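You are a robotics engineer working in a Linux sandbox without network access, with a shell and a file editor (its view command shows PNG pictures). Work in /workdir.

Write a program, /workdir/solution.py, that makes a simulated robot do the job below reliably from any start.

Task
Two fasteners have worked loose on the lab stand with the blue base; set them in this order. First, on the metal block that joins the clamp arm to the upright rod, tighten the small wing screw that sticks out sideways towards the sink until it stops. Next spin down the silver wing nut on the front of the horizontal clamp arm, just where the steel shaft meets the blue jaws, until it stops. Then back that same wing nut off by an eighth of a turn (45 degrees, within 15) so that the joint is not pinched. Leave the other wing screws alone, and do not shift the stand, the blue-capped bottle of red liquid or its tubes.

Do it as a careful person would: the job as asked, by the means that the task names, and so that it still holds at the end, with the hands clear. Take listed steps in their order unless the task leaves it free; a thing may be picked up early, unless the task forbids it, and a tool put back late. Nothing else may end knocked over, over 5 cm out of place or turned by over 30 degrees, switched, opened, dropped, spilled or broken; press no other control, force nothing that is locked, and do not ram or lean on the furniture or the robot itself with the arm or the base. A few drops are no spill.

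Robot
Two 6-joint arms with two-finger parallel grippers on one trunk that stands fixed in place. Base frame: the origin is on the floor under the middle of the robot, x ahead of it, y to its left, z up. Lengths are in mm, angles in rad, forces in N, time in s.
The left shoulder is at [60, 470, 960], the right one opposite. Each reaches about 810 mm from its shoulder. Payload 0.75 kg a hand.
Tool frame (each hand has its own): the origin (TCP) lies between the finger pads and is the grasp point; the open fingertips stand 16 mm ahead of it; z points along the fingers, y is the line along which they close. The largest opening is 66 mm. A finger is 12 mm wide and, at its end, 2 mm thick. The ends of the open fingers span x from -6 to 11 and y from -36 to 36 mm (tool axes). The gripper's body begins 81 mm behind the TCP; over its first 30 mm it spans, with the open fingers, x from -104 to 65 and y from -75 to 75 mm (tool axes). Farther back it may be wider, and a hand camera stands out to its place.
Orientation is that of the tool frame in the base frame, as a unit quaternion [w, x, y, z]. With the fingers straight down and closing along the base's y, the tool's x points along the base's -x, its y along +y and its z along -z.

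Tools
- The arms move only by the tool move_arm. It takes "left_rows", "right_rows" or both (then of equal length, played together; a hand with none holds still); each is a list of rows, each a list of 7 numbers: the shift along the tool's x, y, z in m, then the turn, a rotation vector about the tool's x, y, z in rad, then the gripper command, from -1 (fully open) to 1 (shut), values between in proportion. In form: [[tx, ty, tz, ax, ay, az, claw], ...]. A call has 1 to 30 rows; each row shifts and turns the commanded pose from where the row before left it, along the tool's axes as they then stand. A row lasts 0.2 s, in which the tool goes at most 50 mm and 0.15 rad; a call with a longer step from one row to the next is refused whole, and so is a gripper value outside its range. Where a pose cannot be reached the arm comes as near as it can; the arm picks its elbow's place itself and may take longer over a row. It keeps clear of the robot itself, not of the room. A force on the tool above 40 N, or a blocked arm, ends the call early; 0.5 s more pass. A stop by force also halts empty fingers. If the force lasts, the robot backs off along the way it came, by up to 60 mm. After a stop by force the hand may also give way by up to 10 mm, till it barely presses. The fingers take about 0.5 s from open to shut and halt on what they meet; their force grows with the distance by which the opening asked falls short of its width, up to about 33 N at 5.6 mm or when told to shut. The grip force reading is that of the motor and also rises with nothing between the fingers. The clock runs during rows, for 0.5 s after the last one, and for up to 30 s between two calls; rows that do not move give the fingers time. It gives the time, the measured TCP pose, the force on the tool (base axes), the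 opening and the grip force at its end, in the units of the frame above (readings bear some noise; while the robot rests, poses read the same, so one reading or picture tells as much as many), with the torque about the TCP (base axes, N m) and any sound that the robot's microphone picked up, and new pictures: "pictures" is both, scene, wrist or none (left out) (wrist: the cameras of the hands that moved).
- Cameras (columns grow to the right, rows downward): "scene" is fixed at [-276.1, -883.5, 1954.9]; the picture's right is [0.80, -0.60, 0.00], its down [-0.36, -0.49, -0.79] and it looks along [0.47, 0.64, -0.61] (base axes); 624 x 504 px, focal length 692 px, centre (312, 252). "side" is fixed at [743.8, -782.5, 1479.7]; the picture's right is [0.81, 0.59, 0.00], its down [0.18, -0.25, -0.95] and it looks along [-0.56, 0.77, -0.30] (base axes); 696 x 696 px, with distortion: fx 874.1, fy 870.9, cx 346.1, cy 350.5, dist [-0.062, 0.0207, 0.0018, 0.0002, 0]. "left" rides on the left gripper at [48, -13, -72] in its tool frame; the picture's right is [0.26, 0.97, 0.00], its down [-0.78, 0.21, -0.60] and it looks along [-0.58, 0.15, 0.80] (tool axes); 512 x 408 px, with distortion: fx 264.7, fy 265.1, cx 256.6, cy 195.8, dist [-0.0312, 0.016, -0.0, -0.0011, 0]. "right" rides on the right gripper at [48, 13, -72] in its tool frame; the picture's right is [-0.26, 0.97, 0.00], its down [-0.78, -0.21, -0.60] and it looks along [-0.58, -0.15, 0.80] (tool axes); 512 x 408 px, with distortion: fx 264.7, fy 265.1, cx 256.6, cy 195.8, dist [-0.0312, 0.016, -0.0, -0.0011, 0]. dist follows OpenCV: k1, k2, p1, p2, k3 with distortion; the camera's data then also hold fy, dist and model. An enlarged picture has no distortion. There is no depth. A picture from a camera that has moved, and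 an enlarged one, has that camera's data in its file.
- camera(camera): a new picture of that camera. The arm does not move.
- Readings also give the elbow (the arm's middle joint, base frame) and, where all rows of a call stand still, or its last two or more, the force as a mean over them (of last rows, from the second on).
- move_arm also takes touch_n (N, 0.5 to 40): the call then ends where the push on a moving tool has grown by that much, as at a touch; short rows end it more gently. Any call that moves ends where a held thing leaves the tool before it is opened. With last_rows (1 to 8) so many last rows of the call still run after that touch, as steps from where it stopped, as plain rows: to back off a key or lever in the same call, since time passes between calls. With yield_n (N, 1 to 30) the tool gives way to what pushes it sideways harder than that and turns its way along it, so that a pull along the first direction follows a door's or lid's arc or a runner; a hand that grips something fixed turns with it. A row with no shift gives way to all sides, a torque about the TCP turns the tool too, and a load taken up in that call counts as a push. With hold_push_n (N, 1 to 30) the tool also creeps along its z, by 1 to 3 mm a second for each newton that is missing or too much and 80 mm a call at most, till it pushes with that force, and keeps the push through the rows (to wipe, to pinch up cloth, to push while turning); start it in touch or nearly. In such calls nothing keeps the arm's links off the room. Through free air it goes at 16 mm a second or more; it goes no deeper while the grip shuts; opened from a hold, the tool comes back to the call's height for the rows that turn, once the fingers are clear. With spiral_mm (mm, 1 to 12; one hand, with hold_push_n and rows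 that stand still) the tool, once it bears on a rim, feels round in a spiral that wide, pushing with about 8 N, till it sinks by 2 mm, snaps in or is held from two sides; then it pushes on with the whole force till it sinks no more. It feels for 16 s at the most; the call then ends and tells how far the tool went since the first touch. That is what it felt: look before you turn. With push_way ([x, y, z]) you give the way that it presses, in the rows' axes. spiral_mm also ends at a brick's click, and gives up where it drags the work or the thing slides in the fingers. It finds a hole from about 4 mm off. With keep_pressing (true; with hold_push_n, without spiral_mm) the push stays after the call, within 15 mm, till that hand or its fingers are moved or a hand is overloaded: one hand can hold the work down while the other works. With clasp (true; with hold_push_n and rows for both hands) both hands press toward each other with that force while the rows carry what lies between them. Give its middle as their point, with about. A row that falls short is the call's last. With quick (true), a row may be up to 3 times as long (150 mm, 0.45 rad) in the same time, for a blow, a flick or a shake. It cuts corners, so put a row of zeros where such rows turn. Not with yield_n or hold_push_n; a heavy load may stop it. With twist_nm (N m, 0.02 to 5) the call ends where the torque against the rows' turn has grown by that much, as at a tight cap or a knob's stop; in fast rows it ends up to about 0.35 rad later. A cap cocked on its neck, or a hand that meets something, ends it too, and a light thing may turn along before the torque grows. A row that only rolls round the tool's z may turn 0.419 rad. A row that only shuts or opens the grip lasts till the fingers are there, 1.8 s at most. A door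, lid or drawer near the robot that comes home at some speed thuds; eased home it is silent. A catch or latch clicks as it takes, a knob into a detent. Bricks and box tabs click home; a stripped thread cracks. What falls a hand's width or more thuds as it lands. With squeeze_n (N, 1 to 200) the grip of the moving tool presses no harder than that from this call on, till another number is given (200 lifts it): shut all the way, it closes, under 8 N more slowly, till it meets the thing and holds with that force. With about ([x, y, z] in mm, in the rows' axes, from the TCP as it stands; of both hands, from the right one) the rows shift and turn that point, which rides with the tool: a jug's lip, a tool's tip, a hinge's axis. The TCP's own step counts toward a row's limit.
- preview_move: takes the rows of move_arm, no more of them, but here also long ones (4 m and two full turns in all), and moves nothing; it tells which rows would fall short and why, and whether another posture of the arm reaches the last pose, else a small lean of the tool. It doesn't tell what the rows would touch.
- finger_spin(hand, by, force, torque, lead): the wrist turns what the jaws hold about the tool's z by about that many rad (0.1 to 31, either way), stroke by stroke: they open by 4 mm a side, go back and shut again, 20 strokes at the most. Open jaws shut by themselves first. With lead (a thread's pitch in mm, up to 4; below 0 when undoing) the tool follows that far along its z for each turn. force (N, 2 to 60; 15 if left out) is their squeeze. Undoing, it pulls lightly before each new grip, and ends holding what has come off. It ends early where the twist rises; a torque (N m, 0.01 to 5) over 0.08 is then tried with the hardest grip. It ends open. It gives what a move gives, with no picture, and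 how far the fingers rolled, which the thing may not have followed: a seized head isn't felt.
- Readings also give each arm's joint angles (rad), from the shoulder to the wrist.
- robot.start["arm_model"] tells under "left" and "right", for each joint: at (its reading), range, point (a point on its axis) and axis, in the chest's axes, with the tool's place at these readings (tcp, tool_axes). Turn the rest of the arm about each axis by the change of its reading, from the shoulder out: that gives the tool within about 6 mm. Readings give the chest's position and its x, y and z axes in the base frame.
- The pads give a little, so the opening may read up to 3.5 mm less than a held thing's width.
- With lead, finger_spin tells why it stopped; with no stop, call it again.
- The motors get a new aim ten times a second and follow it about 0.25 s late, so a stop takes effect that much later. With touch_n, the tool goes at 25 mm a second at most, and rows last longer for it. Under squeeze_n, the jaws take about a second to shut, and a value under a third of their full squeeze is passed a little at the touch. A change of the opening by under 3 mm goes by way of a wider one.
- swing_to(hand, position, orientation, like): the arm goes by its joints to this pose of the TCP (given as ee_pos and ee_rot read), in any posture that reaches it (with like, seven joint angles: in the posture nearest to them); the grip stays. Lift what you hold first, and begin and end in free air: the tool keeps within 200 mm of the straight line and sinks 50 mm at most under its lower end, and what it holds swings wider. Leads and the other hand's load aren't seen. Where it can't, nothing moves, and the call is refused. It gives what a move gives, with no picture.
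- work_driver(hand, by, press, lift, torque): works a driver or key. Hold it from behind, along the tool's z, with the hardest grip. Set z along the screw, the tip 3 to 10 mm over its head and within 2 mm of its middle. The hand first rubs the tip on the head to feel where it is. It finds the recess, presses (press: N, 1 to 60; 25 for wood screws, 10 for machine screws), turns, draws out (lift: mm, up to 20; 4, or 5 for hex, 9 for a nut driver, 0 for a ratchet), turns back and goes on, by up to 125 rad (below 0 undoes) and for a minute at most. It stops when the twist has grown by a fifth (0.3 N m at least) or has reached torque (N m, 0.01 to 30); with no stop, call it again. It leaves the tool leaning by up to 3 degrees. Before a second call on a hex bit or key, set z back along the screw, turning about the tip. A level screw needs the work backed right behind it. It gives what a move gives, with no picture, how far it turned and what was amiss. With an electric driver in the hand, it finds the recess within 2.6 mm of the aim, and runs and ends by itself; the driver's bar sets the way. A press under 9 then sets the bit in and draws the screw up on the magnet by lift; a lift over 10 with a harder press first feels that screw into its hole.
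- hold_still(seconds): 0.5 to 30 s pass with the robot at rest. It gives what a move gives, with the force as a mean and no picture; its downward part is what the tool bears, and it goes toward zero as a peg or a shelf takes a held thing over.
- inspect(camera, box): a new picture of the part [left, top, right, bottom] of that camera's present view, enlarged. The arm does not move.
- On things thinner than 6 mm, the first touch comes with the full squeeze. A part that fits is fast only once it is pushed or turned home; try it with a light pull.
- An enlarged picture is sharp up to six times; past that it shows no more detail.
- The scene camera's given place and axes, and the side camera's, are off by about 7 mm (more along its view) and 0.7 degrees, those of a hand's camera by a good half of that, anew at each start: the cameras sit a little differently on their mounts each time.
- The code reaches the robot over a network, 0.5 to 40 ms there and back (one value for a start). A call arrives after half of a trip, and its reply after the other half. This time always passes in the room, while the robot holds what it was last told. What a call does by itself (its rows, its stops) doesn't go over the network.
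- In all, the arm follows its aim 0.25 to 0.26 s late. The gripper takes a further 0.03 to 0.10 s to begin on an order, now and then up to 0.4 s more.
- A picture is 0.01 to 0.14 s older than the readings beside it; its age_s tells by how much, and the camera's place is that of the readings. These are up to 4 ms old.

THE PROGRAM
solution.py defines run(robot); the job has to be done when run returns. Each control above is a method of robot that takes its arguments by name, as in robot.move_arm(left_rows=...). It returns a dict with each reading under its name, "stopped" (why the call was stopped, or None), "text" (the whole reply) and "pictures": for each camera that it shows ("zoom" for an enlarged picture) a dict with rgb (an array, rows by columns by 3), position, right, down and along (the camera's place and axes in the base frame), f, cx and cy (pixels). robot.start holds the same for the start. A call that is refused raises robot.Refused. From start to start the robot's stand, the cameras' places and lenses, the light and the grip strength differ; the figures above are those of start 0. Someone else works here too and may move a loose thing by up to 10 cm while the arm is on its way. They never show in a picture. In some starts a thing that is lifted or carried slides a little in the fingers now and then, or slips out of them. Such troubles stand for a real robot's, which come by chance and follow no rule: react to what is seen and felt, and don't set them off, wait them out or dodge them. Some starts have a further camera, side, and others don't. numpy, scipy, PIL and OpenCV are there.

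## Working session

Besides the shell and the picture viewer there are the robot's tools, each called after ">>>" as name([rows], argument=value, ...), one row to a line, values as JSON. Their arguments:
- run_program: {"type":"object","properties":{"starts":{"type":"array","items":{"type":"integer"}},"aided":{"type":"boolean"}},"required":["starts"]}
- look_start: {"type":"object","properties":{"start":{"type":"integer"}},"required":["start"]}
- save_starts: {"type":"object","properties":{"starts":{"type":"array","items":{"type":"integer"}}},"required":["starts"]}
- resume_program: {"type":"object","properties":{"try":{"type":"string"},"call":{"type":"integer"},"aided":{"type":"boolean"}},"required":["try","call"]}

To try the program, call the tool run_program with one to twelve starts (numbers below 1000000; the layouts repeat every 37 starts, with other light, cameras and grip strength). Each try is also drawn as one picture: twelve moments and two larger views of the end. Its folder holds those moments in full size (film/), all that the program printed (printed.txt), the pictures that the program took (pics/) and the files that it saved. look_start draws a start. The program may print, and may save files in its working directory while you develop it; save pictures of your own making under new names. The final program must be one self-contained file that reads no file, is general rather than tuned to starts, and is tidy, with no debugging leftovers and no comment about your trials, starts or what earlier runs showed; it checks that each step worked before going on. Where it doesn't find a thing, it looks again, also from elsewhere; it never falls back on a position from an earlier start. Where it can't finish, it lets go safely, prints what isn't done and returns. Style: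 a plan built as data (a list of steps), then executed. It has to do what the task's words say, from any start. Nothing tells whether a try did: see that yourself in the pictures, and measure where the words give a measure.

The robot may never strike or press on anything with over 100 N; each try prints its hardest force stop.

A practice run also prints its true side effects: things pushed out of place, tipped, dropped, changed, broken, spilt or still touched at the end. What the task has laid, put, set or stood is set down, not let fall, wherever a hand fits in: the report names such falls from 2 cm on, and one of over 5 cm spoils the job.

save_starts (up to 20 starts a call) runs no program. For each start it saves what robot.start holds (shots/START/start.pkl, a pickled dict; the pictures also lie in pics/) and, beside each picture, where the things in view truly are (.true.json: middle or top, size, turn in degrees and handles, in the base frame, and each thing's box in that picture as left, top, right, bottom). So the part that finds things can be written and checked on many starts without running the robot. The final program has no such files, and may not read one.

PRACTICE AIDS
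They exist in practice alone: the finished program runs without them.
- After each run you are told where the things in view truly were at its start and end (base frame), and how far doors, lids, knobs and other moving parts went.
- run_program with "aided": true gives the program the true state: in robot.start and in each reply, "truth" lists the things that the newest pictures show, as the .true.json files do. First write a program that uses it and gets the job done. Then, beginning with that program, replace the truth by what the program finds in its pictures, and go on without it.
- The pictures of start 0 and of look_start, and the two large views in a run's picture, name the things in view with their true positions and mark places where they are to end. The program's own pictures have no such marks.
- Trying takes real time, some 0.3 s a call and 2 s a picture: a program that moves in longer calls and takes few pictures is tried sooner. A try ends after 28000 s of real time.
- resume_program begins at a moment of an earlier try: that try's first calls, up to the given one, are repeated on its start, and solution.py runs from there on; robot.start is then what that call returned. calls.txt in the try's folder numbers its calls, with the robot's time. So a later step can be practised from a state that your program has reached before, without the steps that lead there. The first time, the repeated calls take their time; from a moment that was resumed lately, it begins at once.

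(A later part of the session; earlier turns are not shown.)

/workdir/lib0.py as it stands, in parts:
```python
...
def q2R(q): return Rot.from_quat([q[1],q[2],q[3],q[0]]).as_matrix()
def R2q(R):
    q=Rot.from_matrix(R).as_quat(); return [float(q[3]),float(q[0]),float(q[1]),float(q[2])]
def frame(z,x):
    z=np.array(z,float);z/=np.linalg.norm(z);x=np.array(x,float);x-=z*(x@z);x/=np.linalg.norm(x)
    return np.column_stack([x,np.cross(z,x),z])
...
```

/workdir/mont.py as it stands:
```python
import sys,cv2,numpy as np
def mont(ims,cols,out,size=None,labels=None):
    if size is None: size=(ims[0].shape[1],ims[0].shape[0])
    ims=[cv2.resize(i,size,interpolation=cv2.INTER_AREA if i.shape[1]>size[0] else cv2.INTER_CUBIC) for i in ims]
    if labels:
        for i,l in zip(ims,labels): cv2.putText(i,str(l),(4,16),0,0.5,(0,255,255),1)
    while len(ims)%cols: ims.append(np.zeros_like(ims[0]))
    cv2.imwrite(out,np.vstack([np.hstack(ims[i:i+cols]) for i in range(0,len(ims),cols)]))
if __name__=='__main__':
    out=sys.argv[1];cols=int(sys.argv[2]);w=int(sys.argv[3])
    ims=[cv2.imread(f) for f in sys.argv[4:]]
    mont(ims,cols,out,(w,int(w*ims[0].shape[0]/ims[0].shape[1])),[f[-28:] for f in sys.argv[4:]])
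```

View /workdir/v/a.png

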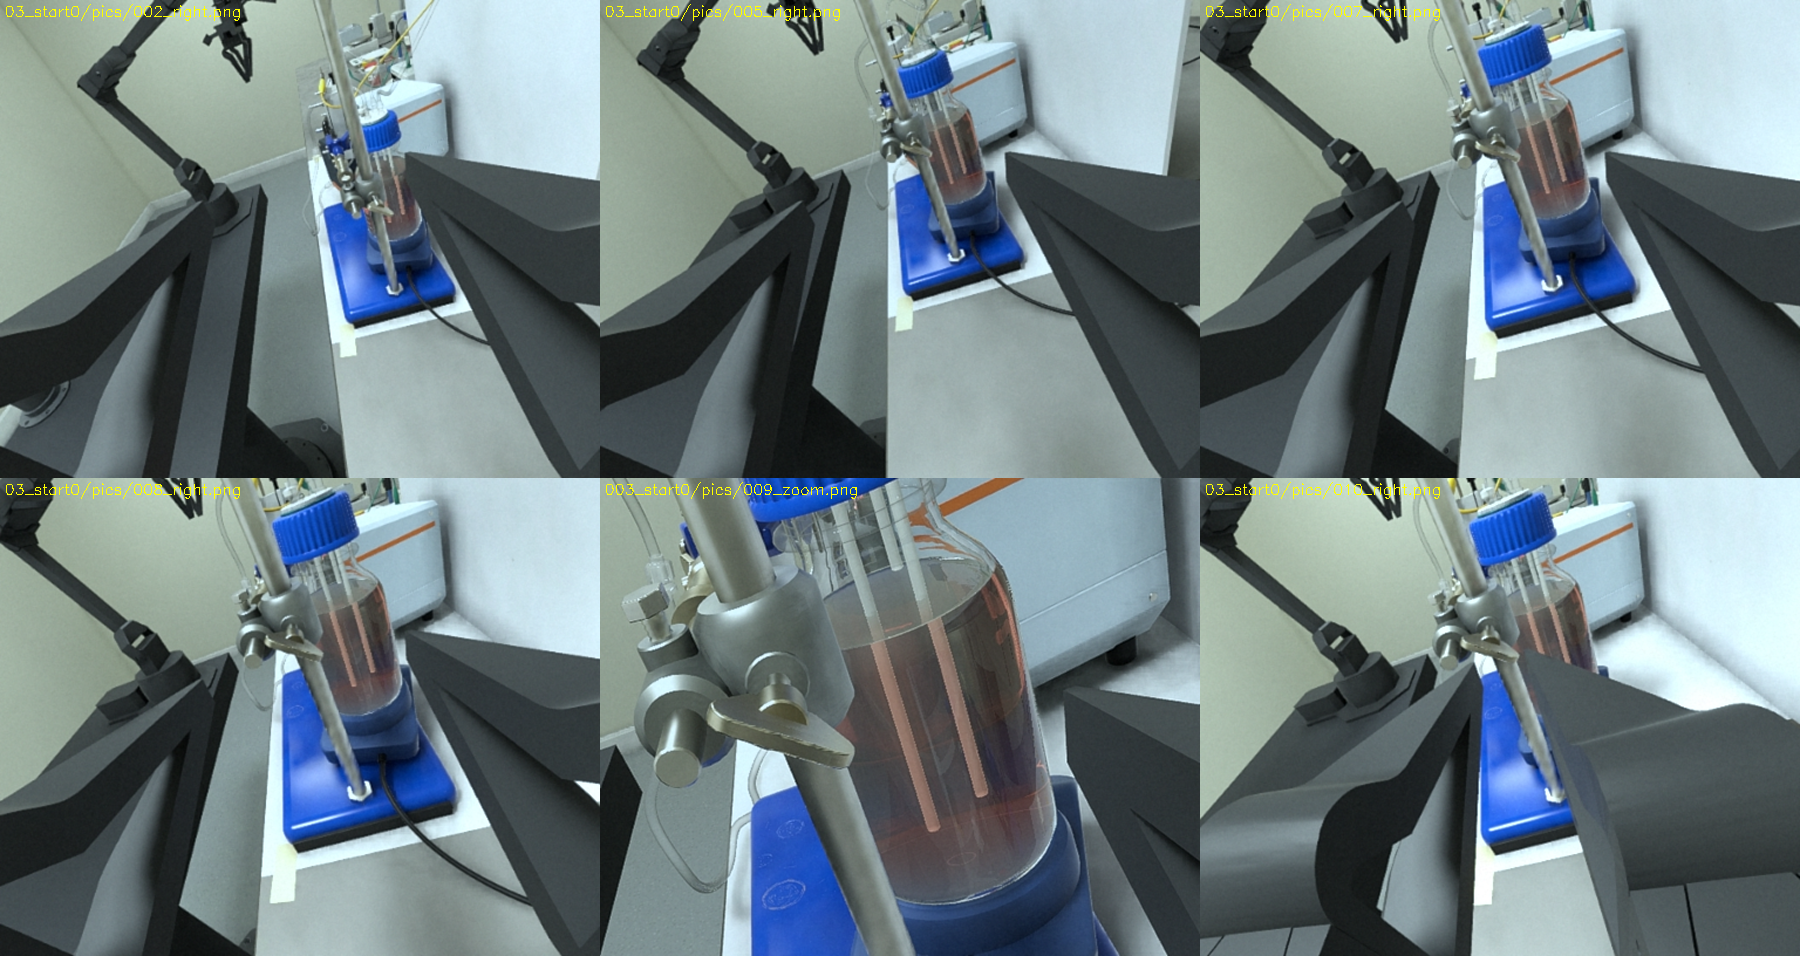

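View /workdir/v/b.png

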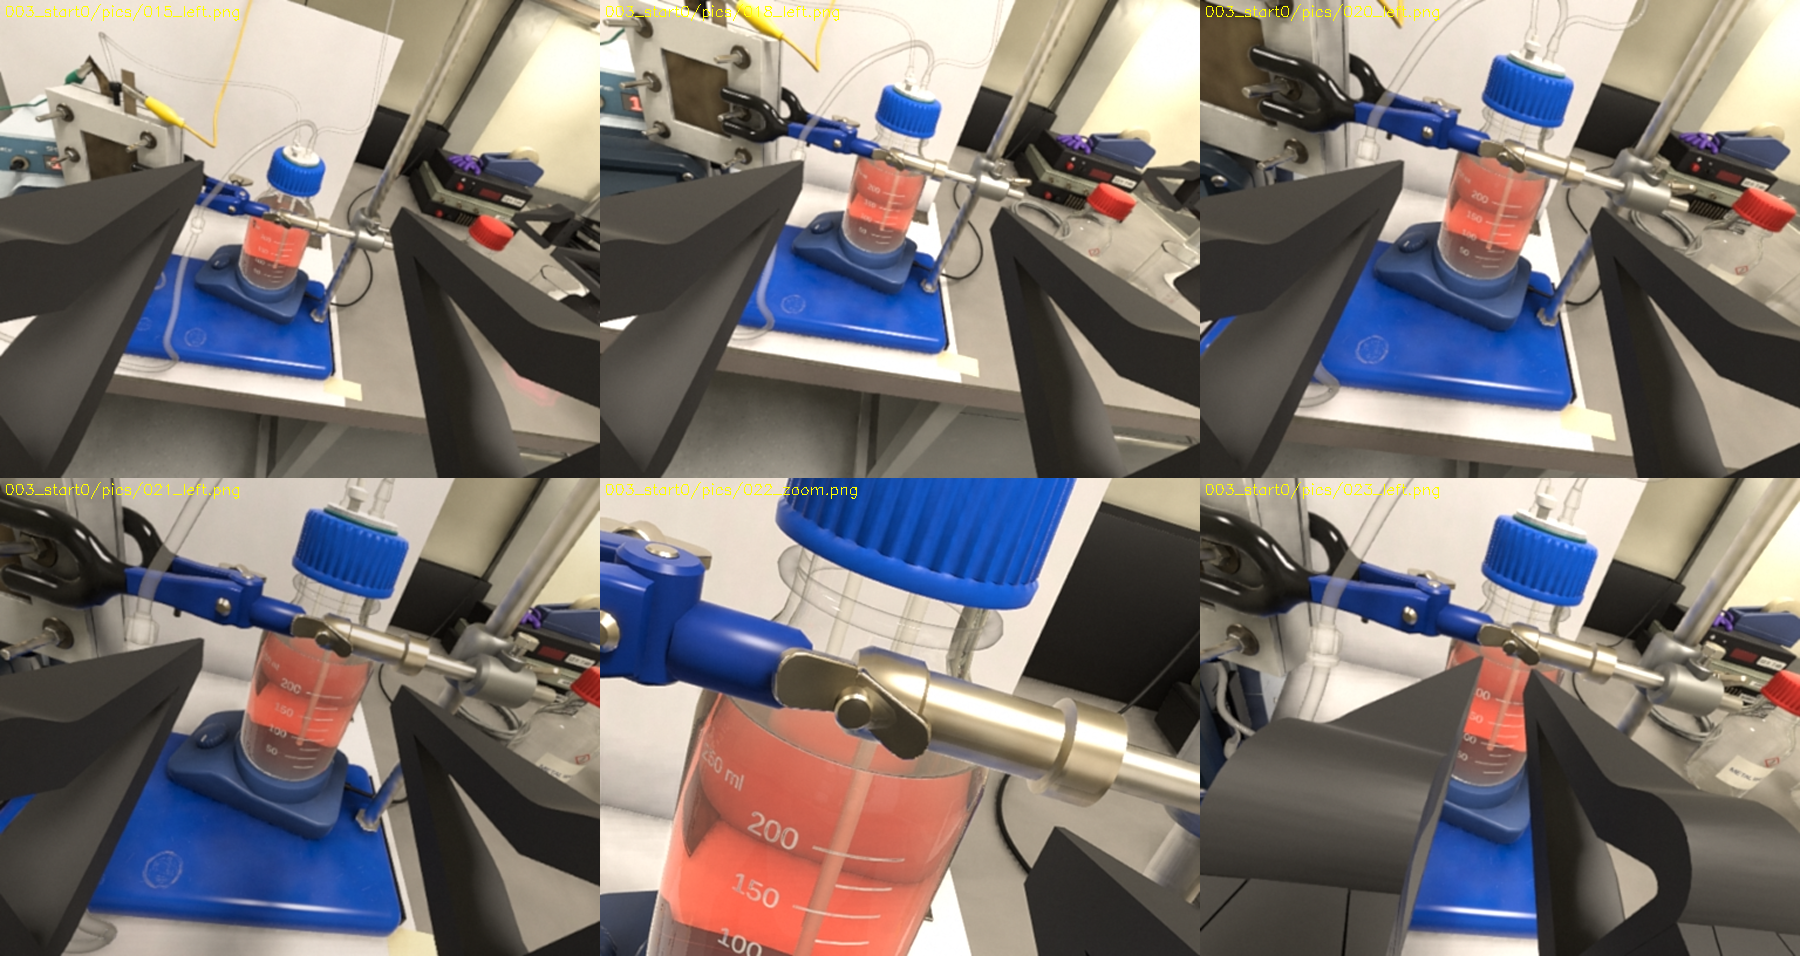

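```bash
cd /workdir; cat > arm0.py <<'E'
np.set_printoptions(precision=2,suppress=True,linewidth=200)
LOG=[]
class Arm:
    def __init__(s,robot,h):
        s.robot=robot;s.h=h;s.r=robot.start;s.p=s.pos;s.R=s.rot;s.claw=-1
    @property
    def pos(s): return np.array(s.r[s.h+'_ee_pos'],float)
    @property
    def rot(s): return q2R(s.r[s.h+'_ee_rot'])
    def show(s,tag):
        r=s.r;h=s.h
        print(tag,r['time'],'cmd',s.p,'err',s.pos-s.p,'rerr',np.degrees(Rot.from_matrix(s.R.T@s.rot).as_rotvec()),'F',r[h+'_ft_force'],r[h+'_moment'],'w',r[h+'_gripper_width'],r[h+'_grip_force'],r['stopped'])
        LOG.append((tag,h,s.p.copy(),s.R.copy(),r))
    def swing(s,p,R,like):
        s.r=s.robot.swing_to(hand=s.h,position=[float(v) for v in p],orientation=R2q(R),like=like);s.p=np.array(p,float);s.R=R;s.show('swing')
    def goto(s,p,R=None,claw=None,step=25,turn=.12,rest=0,**kw):
        if R is None: R=s.R
        if claw is not None: s.claw=claw
        w=Rot.from_matrix(s.R.T@R).as_rotvec();d=np.array(p)-s.p
        n=int(max(1,np.ceil(np.linalg.norm(d)/step),np.ceil(np.linalg.norm(w)/turn)))
        rows=[]
        for i in range(n):
            Ri=s.R@Rot.from_rotvec(w*i/n).as_matrix()
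            rows.append([*(Ri.T@d/n/1000),*(w/n),s.claw])
        rows+=[[0]*6+[s.claw]]*rest
        rows=[[float(v) for v in x] for x in rows]
        for i in range(0,len(rows),30):
            s.r=s.robot.move_arm(**{s.h+'_rows':rows[i:i+30]},**kw)
        s.p=np.array(p,float);s.R=R;s.show('goto')
    def pic(s,cam=None):
        r=s.robot.camera(camera=cam or s.h);LOG.append(('pic',cam or s.h,s.pos,s.rot,r));return r
    def zoom(s,box,cam=None):
        r=s.robot.inspect(camera=cam or s.h,box=[int(v) for v in box]);LOG.append(('zoom',cam or s.h,s.pos,s.rot,r));return r
def proj(c,P):
    d=np.array(P)-c['position'];return np.array([c['cx']+c['f']*(d@c['right'])/(d@c['along']),c['cy']+c['f']*(d@c['down'])/(d@c['along'])])
E
cat lib0.py arm0.py > solution.py; cat >> solution.py <<'E'
def run(robot):
    T={t['name']:t for t in robot.start['truth']}
    S=np.array(T['boss head wing screw']['handles'][0]);N=np.array(T['clamp shaft wing nut']['handles'][0])
    for h,name,P,z,like in [('right','boss head wing screw',S,[0,1,0],[.18,.28,0,1.84,1.67,1.42,1.01]),('left','clamp shaft wing nut',N,[1,0,0],[1.52,.32,0,1.78,-1.6,1.53,-1.05])]:
        a=Arm(robot,h)
        z=np.array(z);R=frame(z,[0,0,1])
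        a.swing(P-z*150+[-40 if h=='right' else 0,0,110],R,like)
        def look():
            r=a.pic();b=[t for t in r['truth'] if t['name']==name]
            print(b)
            if b and 'box' in b[0]:
                b=b[0]['box'];c=np.array([b[0]+b[2],b[1]+b[3]])/2
            else: c=proj(r['pictures'][h],P)
            a.zoom([c[0]-60,c[1]-48,c[0]+60,c[1]+48])
        sg=1 if h=='right' else -1
        for rv,off in [((0,0,0),(0,0,-45)),((0,0,.9),(0,0,-45)),((0,0,1.57),(0,0,-45)),((0,0,-.9),(0,0,-45)),((0,0,-1.57),(0,0,-45)),((0,0,0),(-25,0,-45)),((0,-.6,0),(0,0,-50)),((0,-1.0,0),(0,0,-70)),((.5,0,0),(0,0,-50)),((-.5,0,0),(0,0,-50)),((0,0,0),(0,0,-45))]:
            if h=='right' and rv[1]==-1: continue
            R2=R@Rot.from_rotvec(rv).as_matrix()
            a.goto(P+R2@np.array(off),R2,rest=1);look()
        for d in [(1,0,0)]*4+[(-1,0,0)]*8+[(4,0,0)]+[(0,1,0)]*4+[(0,-1,0)]*8+[(0,4,0)]:
            a.goto(a.p+R@np.array(d))
        for k in range(3):
            a.r=robot.hold_still(seconds=2);a.show('hold')
        a.goto(P-z*170+[0,0,40],R)
    pickle.dump(LOG,open('log.pkl','wb'))
E
```

```text
(no output)
```

>>> run_program(starts=[2], aided=true)

```text
start 2: the program ran to its end; ended at 117 s after 125 calls; force stops 0; side effects: waste bottle tipped; waste bottle was pushed out of place; picture: runs/004_start2/film.png
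truly, at the start (base frame, mm): boss head wing screw middle [449.0, -9.0, 1075.0], turned to 50.0 degrees (shut 0.0, open 180.0); clamp shaft wing nut middle [424.0, 110.0, 1076.0], turned to 100.0 degrees (shut 0.0, open 180.0); tube clamp lever middle [424.0, 364.0, 1010.0], turned to -0.0 degrees (shut 0.0, open 70.0); green crocodile clip middle [482.0, 297.0, 1131.0], turned -89.0 degrees; pump track shoe middle [434.0, 305.0, 995.0], slid to -0.0 (shut 0.0, open 6.0); flow cell middle [445.0, 253.0, 1086.0], turned -89.0 degrees; tube connector middle [396.0, 371.0, 907.0], turned -53.0 degrees; pump rotor middle [437.0, 306.0, 962.0], turned to -0.0 degrees (shut 0.0, open 360.0); pump speed knob middle [489.0, 283.0, 1041.0], turned to 124.1 degrees (shut 0.0, open 270.0); yellow crocodile clip middle [438.0, 220.0, 1140.0], turned -89.0 degrees; green test lead middle [583.0, 486.0, 1064.0]; sponge middle [450.0, -600.0, 916.0]; peristaltic pump middle [514.0, 330.0, 982.0], turned -73.0 degrees; feed tube middle [369.0, 231.0, 947.0]; return line middle [490.0, 199.0, 1154.0]; clamp jaw middle [456.0, 183.0, 1077.0], turned to 0.0 degrees (shut 0.0, open 8.0)
truly, at the end (base frame, mm): boss head wing screw middle [449.0, -9.0, 1075.0], turned to 50.0 degrees (shut 0.0, open 180.0); clamp shaft wing nut middle [424.0, 110.0, 1076.0], turned to 100.0 degrees (shut 0.0, open 180.0); tube connector middle [402.0, 172.0, 1069.0], turned 161.0 degrees; suction tube middle [430.0, 134.0, 1128.0]; stand clamp middle [435.0, 80.0, 1075.0], slid to -56.5 (shut 0.0, open 250.0); red bottle cap middle [483.0, -265.0, 936.0], turned 95.0 degrees; yellow crocodile clip middle [438.0, 220.0, 1140.0], turned -89.0 degrees; waste bottle middle [550.0, -261.0, 935.0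], turned 95.0 degrees; clamp jaw middle [456.0, 183.0, 1077.0], turned to 0.0 degrees (shut 0.0, open 8.0); port cap middle [476.0, 100.0, 1057.0], turned -89.0 degrees; clamp wing screw middle [471.0, 151.0, 1078.0], turned to 0.2 degrees (shut 0.0, open 360.0); feed tube middle [369.0, 231.0, 947.0]; reservoir bottle middle [476.0, 100.0, 1034.0], turned -89.0 degrees; flow cell middle [445.0, 253.0, 1086.0], turned -89.0 degrees; retort stand middle [446.0, 138.0, 1151.0], turned -89.0 degrees; return line middle [490.0, 199.0, 1154.0]
truly, parts that move: boss head wing screw turns from 0 (shut) to 180 (open) degrees: 50 at the start, 50 to 50 on the way, 50 at the end; clamp shaft wing nut turns from 0 (shut) to 180 (open) degrees: 100 at the start, 100 to 100 on the way, 100 at the end; tube clamp lever turns from 0 (shut) to 70 (open) degrees: -0 at the start, -0 to -0 on the way, -0 at the end; pump track shoe slides from 0 (shut) to 6 (open) mm: -0 at the start, -0 to -0 on the way, -0 at the end; pump rotor turns from 0 (shut) to 360 (open) degrees: -0 at the start, -0 to -0 on the way, -0 at the end; pump speed knob turns from 0 (shut) to 270 (open) degrees: 124.1 at the start, 124.1 to 124.1 on the way, 124.1 at the end; clamp jaw turns from 0 (shut) to 8 (open) degrees: 0 at the start, 0 to 0 on the way, 0 at the end; stand clamp slides from 0 (shut) to 250 (open) mm: -56.5 at the start, -56.5 to -56.5 on the way, -56.5 at the end
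.03, 0.38, -0.24] w 66.0 0.0 None
goto 97.8 cmd [ 377.  110. 1076.] err [-0.1  0.1 -7.4] rerr [-0.24 -0.73  0.57] F [-2.4, 5.6, 0.4] [-0.04, 0.07, 0.03] w 66.0 0.1 None
goto 98.5 cmd [ 377.  109. 1076.] err [ 0.   1.1 -7.4] rerr [-0.16 -0.73  0.65] F [-2.8, 7.7, 1.3] [-0.04, 0.15, -0.27] w 66.0 0.1 None
goto 99.3 cmd [ 377.  108. 1076.] err [ 0.   1.9 -7.2] rerr [-0.16 -0.73  0.65] F [-4.4, 13.6, 0.5] [0.0, 0.07, -0.09] w 66.0 0.2 None
goto 100.0 cmd [ 377.  107. 1076.] err [-0.1  2.1 -6.8] rerr [-0.32 -0.73  0.65] F [-2.7, 12.8, 0.2] [-0.06, 0.14, -0.37] w 66.0 0.0 None
goto 100.8 cmd [ 377.  106. 1076.] err [ 0.3  1.7 -6. ] rerr [-0.16 -0.65  0.65] F [-3.6, 14.0, 0.1] [-0.04, -0.03, -0.2] w 66.0 0.1 None
goto 101.5 cmd [ 377.  107. 1076.] err [ 0.4  0.6 -5.9] rerr [-0.32 -0.65  0.65] F [-3.0, 10.8, 0.0] [0.01, -0.06, -0.03] w 66.0 0.0 None
goto 102.2 cmd [ 377.  108. 1076.] err [ 0.4 -0.4 -5.9] rerr [-0.16 -0.65  0.65] F [-0.5, 3.3, 1.0] [0.04, 0.06, -0.17] w 66.0 0.1 None
goto 103.0 cmd [ 377.  109. 1076.] err [ 0.4 -1.4 -6. ] rerr [-0.16 -0.65  0.65] F [2.0, -4.7, 2.0] [0.01, -0.04, 0.03] w 66.0 0.1 None
goto 103.8 cmd [ 377.  110. 1076.] err [ 0.4 -2.2 -6.4] rerr [-0.32 -0.65  0.65] F [1.9, -6.5, 3.6] [-0.01, 0.04, 0.0] w 66.0 0.1 None
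goto 104.5 cmd [ 377.  111. 1076.] err [ 0.  -2.7 -7.6] rerr [-0.16 -0.73  0.81] F [2.4, -8.3, 1.8] [0.0, 0.04, 0.07] w 66.0 0.1 None
goto 105.2 cmd [ 377.  112. 1076.] err [ 0.  -3.  -8.6] rerr [-0.24 -0.81  0.89] F [1.3, -8.6, 1.7] [0.04, 0.04, 0.11] w 66.0 0.1 None
goto 106.0 cmd [ 377.  113. 1076.] err [-0.1 -3.4 -9.5] rerr [-0.24 -0.81  0.89] F [2.4, -8.1, 1.5] [0.01, 0.09, 0.11] w 66.0 0.0 None
goto 106.7 cmd [ 377.  114. 1076.] err [ -0.2  -3.2 -11.7] rerr [-0.08 -0.97  1.22] F [3.2, -11.2, -0.3] [0.02, 0.1, 0.03] w 66.0 0.1 None
goto 107.5 cmd [ 377.  110. 1076.] err [ -0.2   0.6 -11.3] rerr [-0.24 -0.81  1.22] F [-1.6, 10.9, -2.2] [-0.07, 0.21, -0.34] w 66.0 0.1 None
hold 110.0 cmd [ 377.  110. 1076.] err [ 0.1  0.  -9.8] rerr [-0.08 -0.81  1.05] F [-1.5, 8.7, 0.4] [-0.02, 0.16, -0.27] w 66.0 0.1 None
hold 112.5 cmd [ 377.  110. 1076.] err [ 0.1 -0.3 -9.4] rerr [-0.16 -0.73  0.97] F [-1.7, 6.5, -0.1] [-0.04, 0.12, -0.22] w 66.0 0.1 None
hold 115.1 cmd [ 377.  110. 1076.] err [ 0.1 -0.5 -9. ] rerr [-0.16 -0.73  0.97] F [-0.7, 5.3, -0.4] [-0.02, 0.11, -0.18] w 66.0 0.0 None
goto 116.8 cmd [ 252.  110. 1116.] err [  3.   -2.1 -16.5] rerr [-0.32 -0.32  2.59] F [1.7, -2.6, -7.3] [-0.02, 0.07, -0.45] w 66.0 0.1 None
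```

```bash
cd /workdir; grep -E '^(swing|hold|goto)' runs/004_start2/printed.txt | cut -c1-150 | head -72; P=runs/004_start2/pics; Z=($(ls $P/*zoom.png)); python3 mont.py v/a.png 4 480 ${Z[@]:0:10};python3 mont.py v/b.png 4 480 ${Z[@]:10:11}
```

```text
swing 2.6 cmd [ 409. -161. 1185.] err [-0.2 -0.8 -1.3] rerr [ 0.23 -0.46 -0.46] F [2.0, 0.0, 5.4] [-0.06, -0.09, 0.39] w 66.0 0.1 None
goto 4.8 cmd [ 449.  -56. 1075.] err [-3.  -2.1 -8. ] rerr [ 0.23 -0.8   0.8 ] F [-13.1, -9.4, 0.6] [0.06, -0.01, 0.38] w 66.0 0.0 None
goto 7.2 cmd [ 449.  -56. 1075.] err [-0.4 -0.7 -8.7] rerr [-0.61 -0.47  0.74] F [-14.1, -7.1, -0.5] [0.12, -0.01, -0.05] w 66.0 0.0 None
goto 9.2 cmd [ 449.  -56. 1075.] err [-0.5 -0.5 -8.7] rerr [-0.81 -0.08  0.45] F [-9.1, -5.9, 1.2] [-0.01, -0.02, -0.07] w 66.0 0.1 None
goto 14.3 cmd [ 449.  -56. 1075.] err [ 0.3 -0.1 -8.5] rerr [ 0.51 -0.52  0.9 ] F [-6.8, -4.4, 1.8] [-0.15, -0.05, 0.06] w 66.0 0.0 None
goto 16.3 cmd [ 449.  -56. 1075.] err [ 0.1 -0.1 -8.8] rerr [ 0.81 -0.    0.93] F [0.3, -0.4, 1.4] [-0.07, -0.01, 0.0] w 66.0 0.0 None
goto 19.9 cmd [ 449.  -56. 1050.] err [ 0.3  0.2 -3.8] rerr [-0.11 -0.57 -0.23] F [2.6, 1.9, 5.5] [-0.21, -0.11, -0.14] w 66.0 0.1 None
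goto 21.8 cmd [ 449.    -52.27 1103.23] err [  4.    -1.93 -20.73] rerr [ 1.09 -1.37  1.58] F [-7.8, -5.2, -7.6] [0.25, -0.14, -0.26] w 66.0 0.1 None
goto 24.0 cmd [ 472.97  -54.88 1075.  ] err [-4.07  0.88 10.9 ] rerr [ 0.17 -0.31 -0.75] F [-18.6, -8.1, 7.0] [0.01, 0.01, -0.36] w 66.0 0.0 None
goto 26.6 cmd [ 425.03  -54.88 1075.  ] err [  5.37   0.78 -21.2 ] rerr [-0.02 -2.22  1.03] F [13.2, 8.5, -5.8] [0.25, -0.15, 0.23] w 66.0 0.0 None
goto 28.4 cmd [ 449.  -56. 1075.] err [-1.3 -0.3 -7.8] rerr [-0.34 -0.8   0.69] F [-15.3, -6.4, 0.6] [-0.13, 0.02, -0.39] w 66.0 0.0 None
goto 29.3 cmd [ 449.  -56. 1076.] err [-1.1 -0.2 -8.5] rerr [-0.11 -0.8   0.69] F [-15.1, -7.1, -0.3] [-0.1, 0.01, -0.34] w 66.0 0.0 None
goto 30.0 cmd [ 449.  -56. 1077.] err [-1.  -0.2 -9. ] rerr [-0.23 -0.8   0.8 ] F [-10.2, -4.4, 0.1] [-0.02, 0.01, -0.13] w 66.0 0.1 None
goto 30.8 cmd [ 449.  -56. 1078.] err [-1.  -0.2 -9.9] rerr [-0.17 -0.86  0.74] F [-11.4, -5.6, 0.4] [0.01, -0.01, -0.14] w 66.0 0.0 None
goto 31.5 cmd [ 449.  -56. 1079.] err [ -1.   -0.2 -11. ] rerr [-0.11 -0.92  0.8 ] F [-8.0, -2.7, -0.6] [0.01, 0.03, -0.26] w 66.0 0.0 None
goto 32.3 cmd [ 449.  -56. 1078.] err [ -0.9  -0.2 -10. ] rerr [-0.23 -0.8   0.8 ] F [-5.9, -1.1, 1.6] [-0.09, 0.02, -0.26] w 66.0 0.1 None
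goto 33.0 cmd [ 449.  -56. 1077.] err [-0.8 -0.2 -8.9] rerr [-0.11 -0.92  0.8 ] F [-9.2, -4.4, 2.1] [-0.11, -0.04, -0.16] w 66.0 0.1 None
goto 33.8 cmd [ 449.  -56. 1076.] err [-0.8 -0.2 -7.9] rerr [-0.11 -0.8   0.69] F [-7.0, -3.6, 2.5] [-0.2, 0.0, -0.16] w 66.0 0.0 None
goto 34.5 cmd [ 449.  -56. 1075.] err [-0.7 -0.2 -6.9] rerr [-0.06 -0.86  0.52] F [-6.2, -3.0, 2.8] [-0.24, -0.07, -0.18] w 66.0 0.1 None
goto 35.3 cmd [ 449.  -56. 1074.] err [-0.6 -0.1 -6.3] rerr [-0.11 -0.8   0.46] F [-4.0, -1.4, 4.5] [-0.28, 0.01, -0.28] w 66.0 0.0 None
goto 36.0 cmd [ 449.  -56. 1073.] err [-0.3  0.1 -5.9] rerr [-0.11 -0.8   0.46] F [-4.5, -1.7, 4.2] [-0.27, -0.04, -0.18] w 66.0 0.0 None
goto 36.8 cmd [ 449.  -56. 1072.] err [-0.1  0.3 -6.3] rerr [-0.17 -0.75  0.52] F [-5.5, -2.5, 3.8] [-0.25, 0.0, -0.23] w 66.0 0.1 None
goto 37.5 cmd [ 449.  -56. 1071.] err [ 0.2  0.2 -5.2] rerr [-0.06 -0.63  0.29] F [-0.8, -0.2, 5.5] [-0.28, -0.05, -0.17] w 66.0 0.0 None
goto 38.2 cmd [ 449.  -56. 1075.] err [ 0.2  0.2 -9.3] rerr [-0.17 -0.75  0.52] F [-1.9, -1.4, 1.0] [0.01, 0.0, -0.05] w 66.0 0.0 None
goto 39.0 cmd [ 450.  -56. 1075.] err [-0.8  0.3 -9.4] rerr [-0.17 -0.63  0.63] F [-4.7, -2.3, 1.7] [0.07, 0.0, -0.09] w 66.0 0.1 None
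goto 39.7 cmd [ 451.  -56. 1075.] err [-1.9  0.3 -9.5] rerr [-0.23 -0.69  0.69] F [-10.3, -4.6, -0.1] [0.06, 0.0, -0.15] w 66.0 0.1 None
goto 40.5 cmd [ 452.  -56. 1075.] err [-2.9  0.3 -9.6] rerr [-0.23 -0.8   0.8 ] F [-13.5, -7.5, 0.4] [0.03, 0.02, -0.21] w 66.0 0.1 None
goto 41.2 cmd [ 453.  -56. 1075.] err [-3.1  0.8 -9. ] rerr [-0.11 -0.8   0.69] F [-15.5, -7.6, -0.2] [0.03, 0.02, -0.1] w 66.0 0.1 None
goto 42.0 cmd [ 452.  -56. 1075.] err [-1.9  0.9 -9. ] rerr [-0.06 -0.74  0.74] F [-9.1, -4.7, -0.6] [0.1, 0.02, -0.01] w 66.0 0.1 None
goto 42.7 cmd [ 451.  -56. 1075.] err [-0.8  0.9 -8.9] rerr [-0.06 -0.74  0.74] F [-4.0, -1.8, 1.0] [0.12, 0.02, 0.1] w 66.0 0.1 None
goto 43.5 cmd [ 450.  -56. 1075.] err [ 0.2  0.9 -9. ] rerr [ 0.  -0.8  0.8] F [-3.2, -3.4, 0.1] [0.1, 0.01, 0.06] w 66.0 0.0 None
goto 44.2 cmd [ 449.  -56. 1075.] err [ 1.2  0.9 -9.1] rerr [ 0.  -0.8  0.8] F [6.1, 3.2, 2.6] [-0.08, -0.01, -0.04] w 66.0 0.0 None
goto 45.0 cmd [ 448.  -56. 1075.] err [  2.1   0.3 -10.5] rerr [-0.11 -0.92  0.8 ] F [7.5, 4.1, 1.8] [-0.12, 0.01, 0.04] w 66.0 0.1 None
goto 45.7 cmd [ 447.  -56. 1075.] err [  2.2   0.1 -12.5] rerr [-0.11 -0.92  1.03] F [8.9, 3.6, 2.3] [-0.06, 0.0, 0.16] w 66.0 0.1 None
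goto 46.5 cmd [ 446.  -56. 1075.] err [  1.7   0.9 -13.5] rerr [ 0.   -0.92  1.15] F [11.3, 4.4, -0.2] [0.07, -0.03, 0.29] w 66.0 0.0 None
goto 47.2 cmd [ 445.  -56. 1075.] err [  2.3   0.6 -14.7] rerr [-0.   -1.03  1.26] F [11.3, 4.9, 0.6] [-0.03, 0.0, 0.3] w 66.0 0.1 None
goto 48.0 cmd [ 449.  -56. 1075.] err [ -1.7   0.6 -14.6] rerr [-0.   -1.03  1.26] F [-11.3, -5.8, -2.5] [0.13, 0.02, 0.04] w 66.0 0.1 None
hold 50.5 cmd [ 449.  -56. 1075.] err [ -1.2   1.  -13.7] rerr [-0.11 -1.03  1.15] F [-7.8, -4.6, -2.1] [0.11, -0.02, 0.03] w 66.0 0.1 None
hold 53.0 cmd [ 449.  -56. 1075.] err [ -0.9   1.1 -13.2] rerr [-0.11 -0.92  1.03] F [-5.5, -2.7, -1.9] [0.08, 0.01, 0.03] w 66.0 0.1 None
hold 55.5 cmd [ 449.  -56. 1075.] err [ -0.8   1.  -12.9] rerr [-0.11 -0.92  1.03] F [-4.7, -2.1, -1.4] [0.12, 0.04, 0.07] w 66.0 0.0 None
goto 57.3 cmd [ 449. -181. 1115.] err [  4.3   3.5 -18.3] rerr [-0.17 -0.75  1.89] F [15.9, 4.7, -2.5] [-0.04, 0.01, -0.39] w 66.0 0.0 None
swing 59.8 cmd [ 272.  110. 1186.] err [ 1.   1.6 -2.3] rerr [ 0.65 -0.49 -0.16] F [-1.4, -1.2, 6.1] [-0.02, 0.06, 0.45] w 66.0 0.0 None
goto 61.9 cmd [ 377.  110. 1076.] err [-1.1 -1.2 -2.5] rerr [ 0.24 -0.16  0.24] F [-1.1, -1.5, 4.5] [0.0, -0.11, 0.47] w 66.0 0.0 None
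goto 64.4 cmd [ 377.  110. 1076.] err [ 0.  -1.5 -4.6] rerr [-0.25 -0.33  0.01] F [1.4, -2.4, 3.9] [-0.09, 0.3, -0.13] w 66.0 0.1 None
goto 66.4 cmd [ 377.  110. 1076.] err [-0.1 -1.2 -5.4] rerr [-0.52 -0.06  0.22] F [0.8, -0.3, 2.7] [-0.03, -0.21, 0.02] w 66.0 0.0 None
goto 71.5 cmd [ 377.  110. 1076.] err [ 0.2 -1.  -6.1] rerr [ 0.43 -0.33  0.54] F [0.7, -3.0, 3.6] [0.0, 0.29, -0.16] w 66.0 0.1 None
goto 73.5 cmd [ 377.  110. 1076.] err [ 0.1 -0.9 -6.4] rerr [ 0.46 -0.    1.1 ] F [0.9, 1.2, 1.3] [0.06, 0.05, -0.28] w 66.0 0.0 None
goto 77.1 cmd [ 377.  110. 1051.] err [ 0.2 -1.  -2.3] rerr [ 0.08 -0.49 -0.41] F [1.7, -3.5, 6.0] [-0.05, 0.4, -0.27] w 66.0 0.0 None
goto 79.0 cmd [ 380.73  110.   1104.23] err [ -0.03  -4.3  -21.93] rerr [ 1.44 -1.21  1.93] F [-0.5, 0.9, -8.4] [-0.23, -0.16, -0.38] w 66.0 0.0 None
goto 80.6 cmd [ 384.18  110.   1134.9 ] err [-1.38 -0.3  -6.3 ] rerr [ 0.53 -0.4   0.63] F [-10.6, 16.7, -11.7] [-0.25, -0.31, -0.16] w 66.0 0.0 None
goto 83.5 cmd [ 378.12   86.03 1076.  ] err [ 1.78  0.77 -8.3 ] rerr [-0.08 -0.05  1.43] F [-4.5, 18.4, 0.0] [-0.09, 0.32, -0.34] w 66.0 0.0 None
goto 86.2 cmd [ 378.12  133.97 1076.  ] err [  2.08  -3.97 -14.5 ] rerr [ 0.14 -1.54  0.78] F [5.8, -14.2, -5.0] [-0.19, -0.28, 0.32] w 66.0 0.1 None
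goto 88.0 cmd [ 377.  110. 1076.] err [ 1.3  1.5 -6.8] rerr [-0.32 -0.73  0.65] F [-2.8, 13.1, 0.7] [0.02, 0.14, -0.46] w 66.0 0.1 None
goto 88.8 cmd [ 377.  110. 1077.] err [ 0.5  1.3 -8. ] rerr [-0.16 -0.81  0.81] F [-2.3, 13.4, -1.2] [-0.01, 0.18, -0.46] w 66.0 0.1 None
goto 89.6 cmd [ 377.  110. 1078.] err [ 0.5  1.2 -8.8] rerr [-0.24 -0.81  0.89] F [-2.5, 9.9, -1.6] [0.02, 0.1, -0.35] w 66.0 0.1 None
goto 90.3 cmd [ 377.  110. 1079.] err [ 0.5  1.1 -9.8] rerr [-0.24 -0.81  1.05] F [-2.2, 11.4, -1.5] [0.01, 0.05, -0.26] w 66.0 0.1 None
goto 91.1 cmd [ 377.  110. 1080.] err [  0.5   1.  -10.5] rerr [-0.16 -0.81  1.13] F [-2.1, 9.7, -2.0] [-0.04, 0.0, -0.25] w 66.0 0.1 None
goto 91.8 cmd [ 377.  110. 1079.] err [ 0.2  0.5 -9.3] rerr [-0.16 -0.81  1.13] F [-0.5, 7.9, -0.5] [0.0, 0.12, -0.38] w 66.0 0.0 None
goto 92.6 cmd [ 377.  110. 1078.] err [ 0.2  0.5 -8.2] rerr [-0.32 -0.81  1.13] F [-1.9, 4.3, -0.3] [0.03, 0.15, -0.24] w 66.0 0.2 None
goto 93.3 cmd [ 377.  110. 1077.] err [ 0.1  0.5 -7.1] rerr [-0.24 -0.81  0.89] F [0.0, 2.9, 1.3] [0.01, 0.25, -0.41] w 66.0 0.0 None
goto 94.1 cmd [ 377.  110. 1076.] err [-0.3  0.4 -6. ] rerr [-0.16 -0.73  0.65] F [0.4, 5.3, 2.7] [0.04, 0.25, -0.43] w 66.0 0.0 None
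goto 94.8 cmd [ 377.  110. 1075.] err [-0.3  0.4 -5. ] rerr [-0.16 -0.73  0.32] F [-0.3, 2.0, 4.0] [-0.01, 0.3, -0.23] w 66.0 0.1 None
goto 95.5 cmd [ 377.  110. 1074.] err [-0.1  0.2 -4.6] rerr [-0.24 -0.81  0.41] F [-1.8, 5.8, 3.8] [-0.02, 0.33, -0.33] w 66.0 0.1 None
goto 96.3 cmd [ 377.  110. 1073.] err [-0.1  0.2 -3.9] rerr [-0.16 -0.81  0.49] F [0.1, 5.6, 2.7] [0.0, 0.31, -0.31] w 66.0 0.1 None
goto 97.0 cmd [ 377.  110. 1072.] err [-0.1  0.1 -3.4] rerr [-0.16 -0.81  0.16] F [0.6, 0.0, 4.8] [-0.03, 0.38, -0.24] w 66.0 0.0 None
goto 97.8 cmd [ 377.  110. 1076.] err [-0.1  0.1 -7.4] rerr [-0.24 -0.73  0.57] F [-2.4, 5.6, 0.4] [-0.04, 0.07, 0.03] w 66.0 0.1 None
goto 98.5 cmd [ 377.  109. 1076.] err [ 0.   1.1 -7.4] rerr [-0.16 -0.73  0.65] F [-2.8, 7.7, 1.3] [-0.04, 0.15, -0.27] w 66.0 0.1 None
goto 99.3 cmd [ 377.  108. 1076.] err [ 0.   1.9 -7.2] rerr [-0.16 -0.73  0.65] F [-4.4, 13.6, 0.5] [0.0, 0.07, -0.09] w 66.0 0.2 None
goto 100.0 cmd [ 377.  107. 1076.] err [-0.1  2.1 -6.8] rerr [-0.32 -0.73  0.65] F [-2.7, 12.8, 0.2] [-0.06, 0.14, -0.37] w 66.0 0.0 None
goto 100.8 cmd [ 377.  106. 1076.] err [ 0.3  1.7 -6. ] rerr [-0.16 -0.65  0.65] F [-3.6, 14.0, 0.1] [-0.04, -0.03, -0.2] w 66.0 0.1 None
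goto 101.5 cmd [ 377.  107. 1076.] err [ 0.4  0.6 -5.9] rerr [-0.32 -0.65  0.65] F [-3.0, 10.8, 0.0] [0.01, -0.06, -0.03] w 66.0 0.0 None
goto 102.2 cmd [ 377.  108. 1076.] err [ 0.4 -0.4 -5.9] rerr [-0.16 -0.65  0.65] F [-0.5, 3.3, 1.0] [0.04, 0.06, -0.17] w 66.0 0.1 None
```

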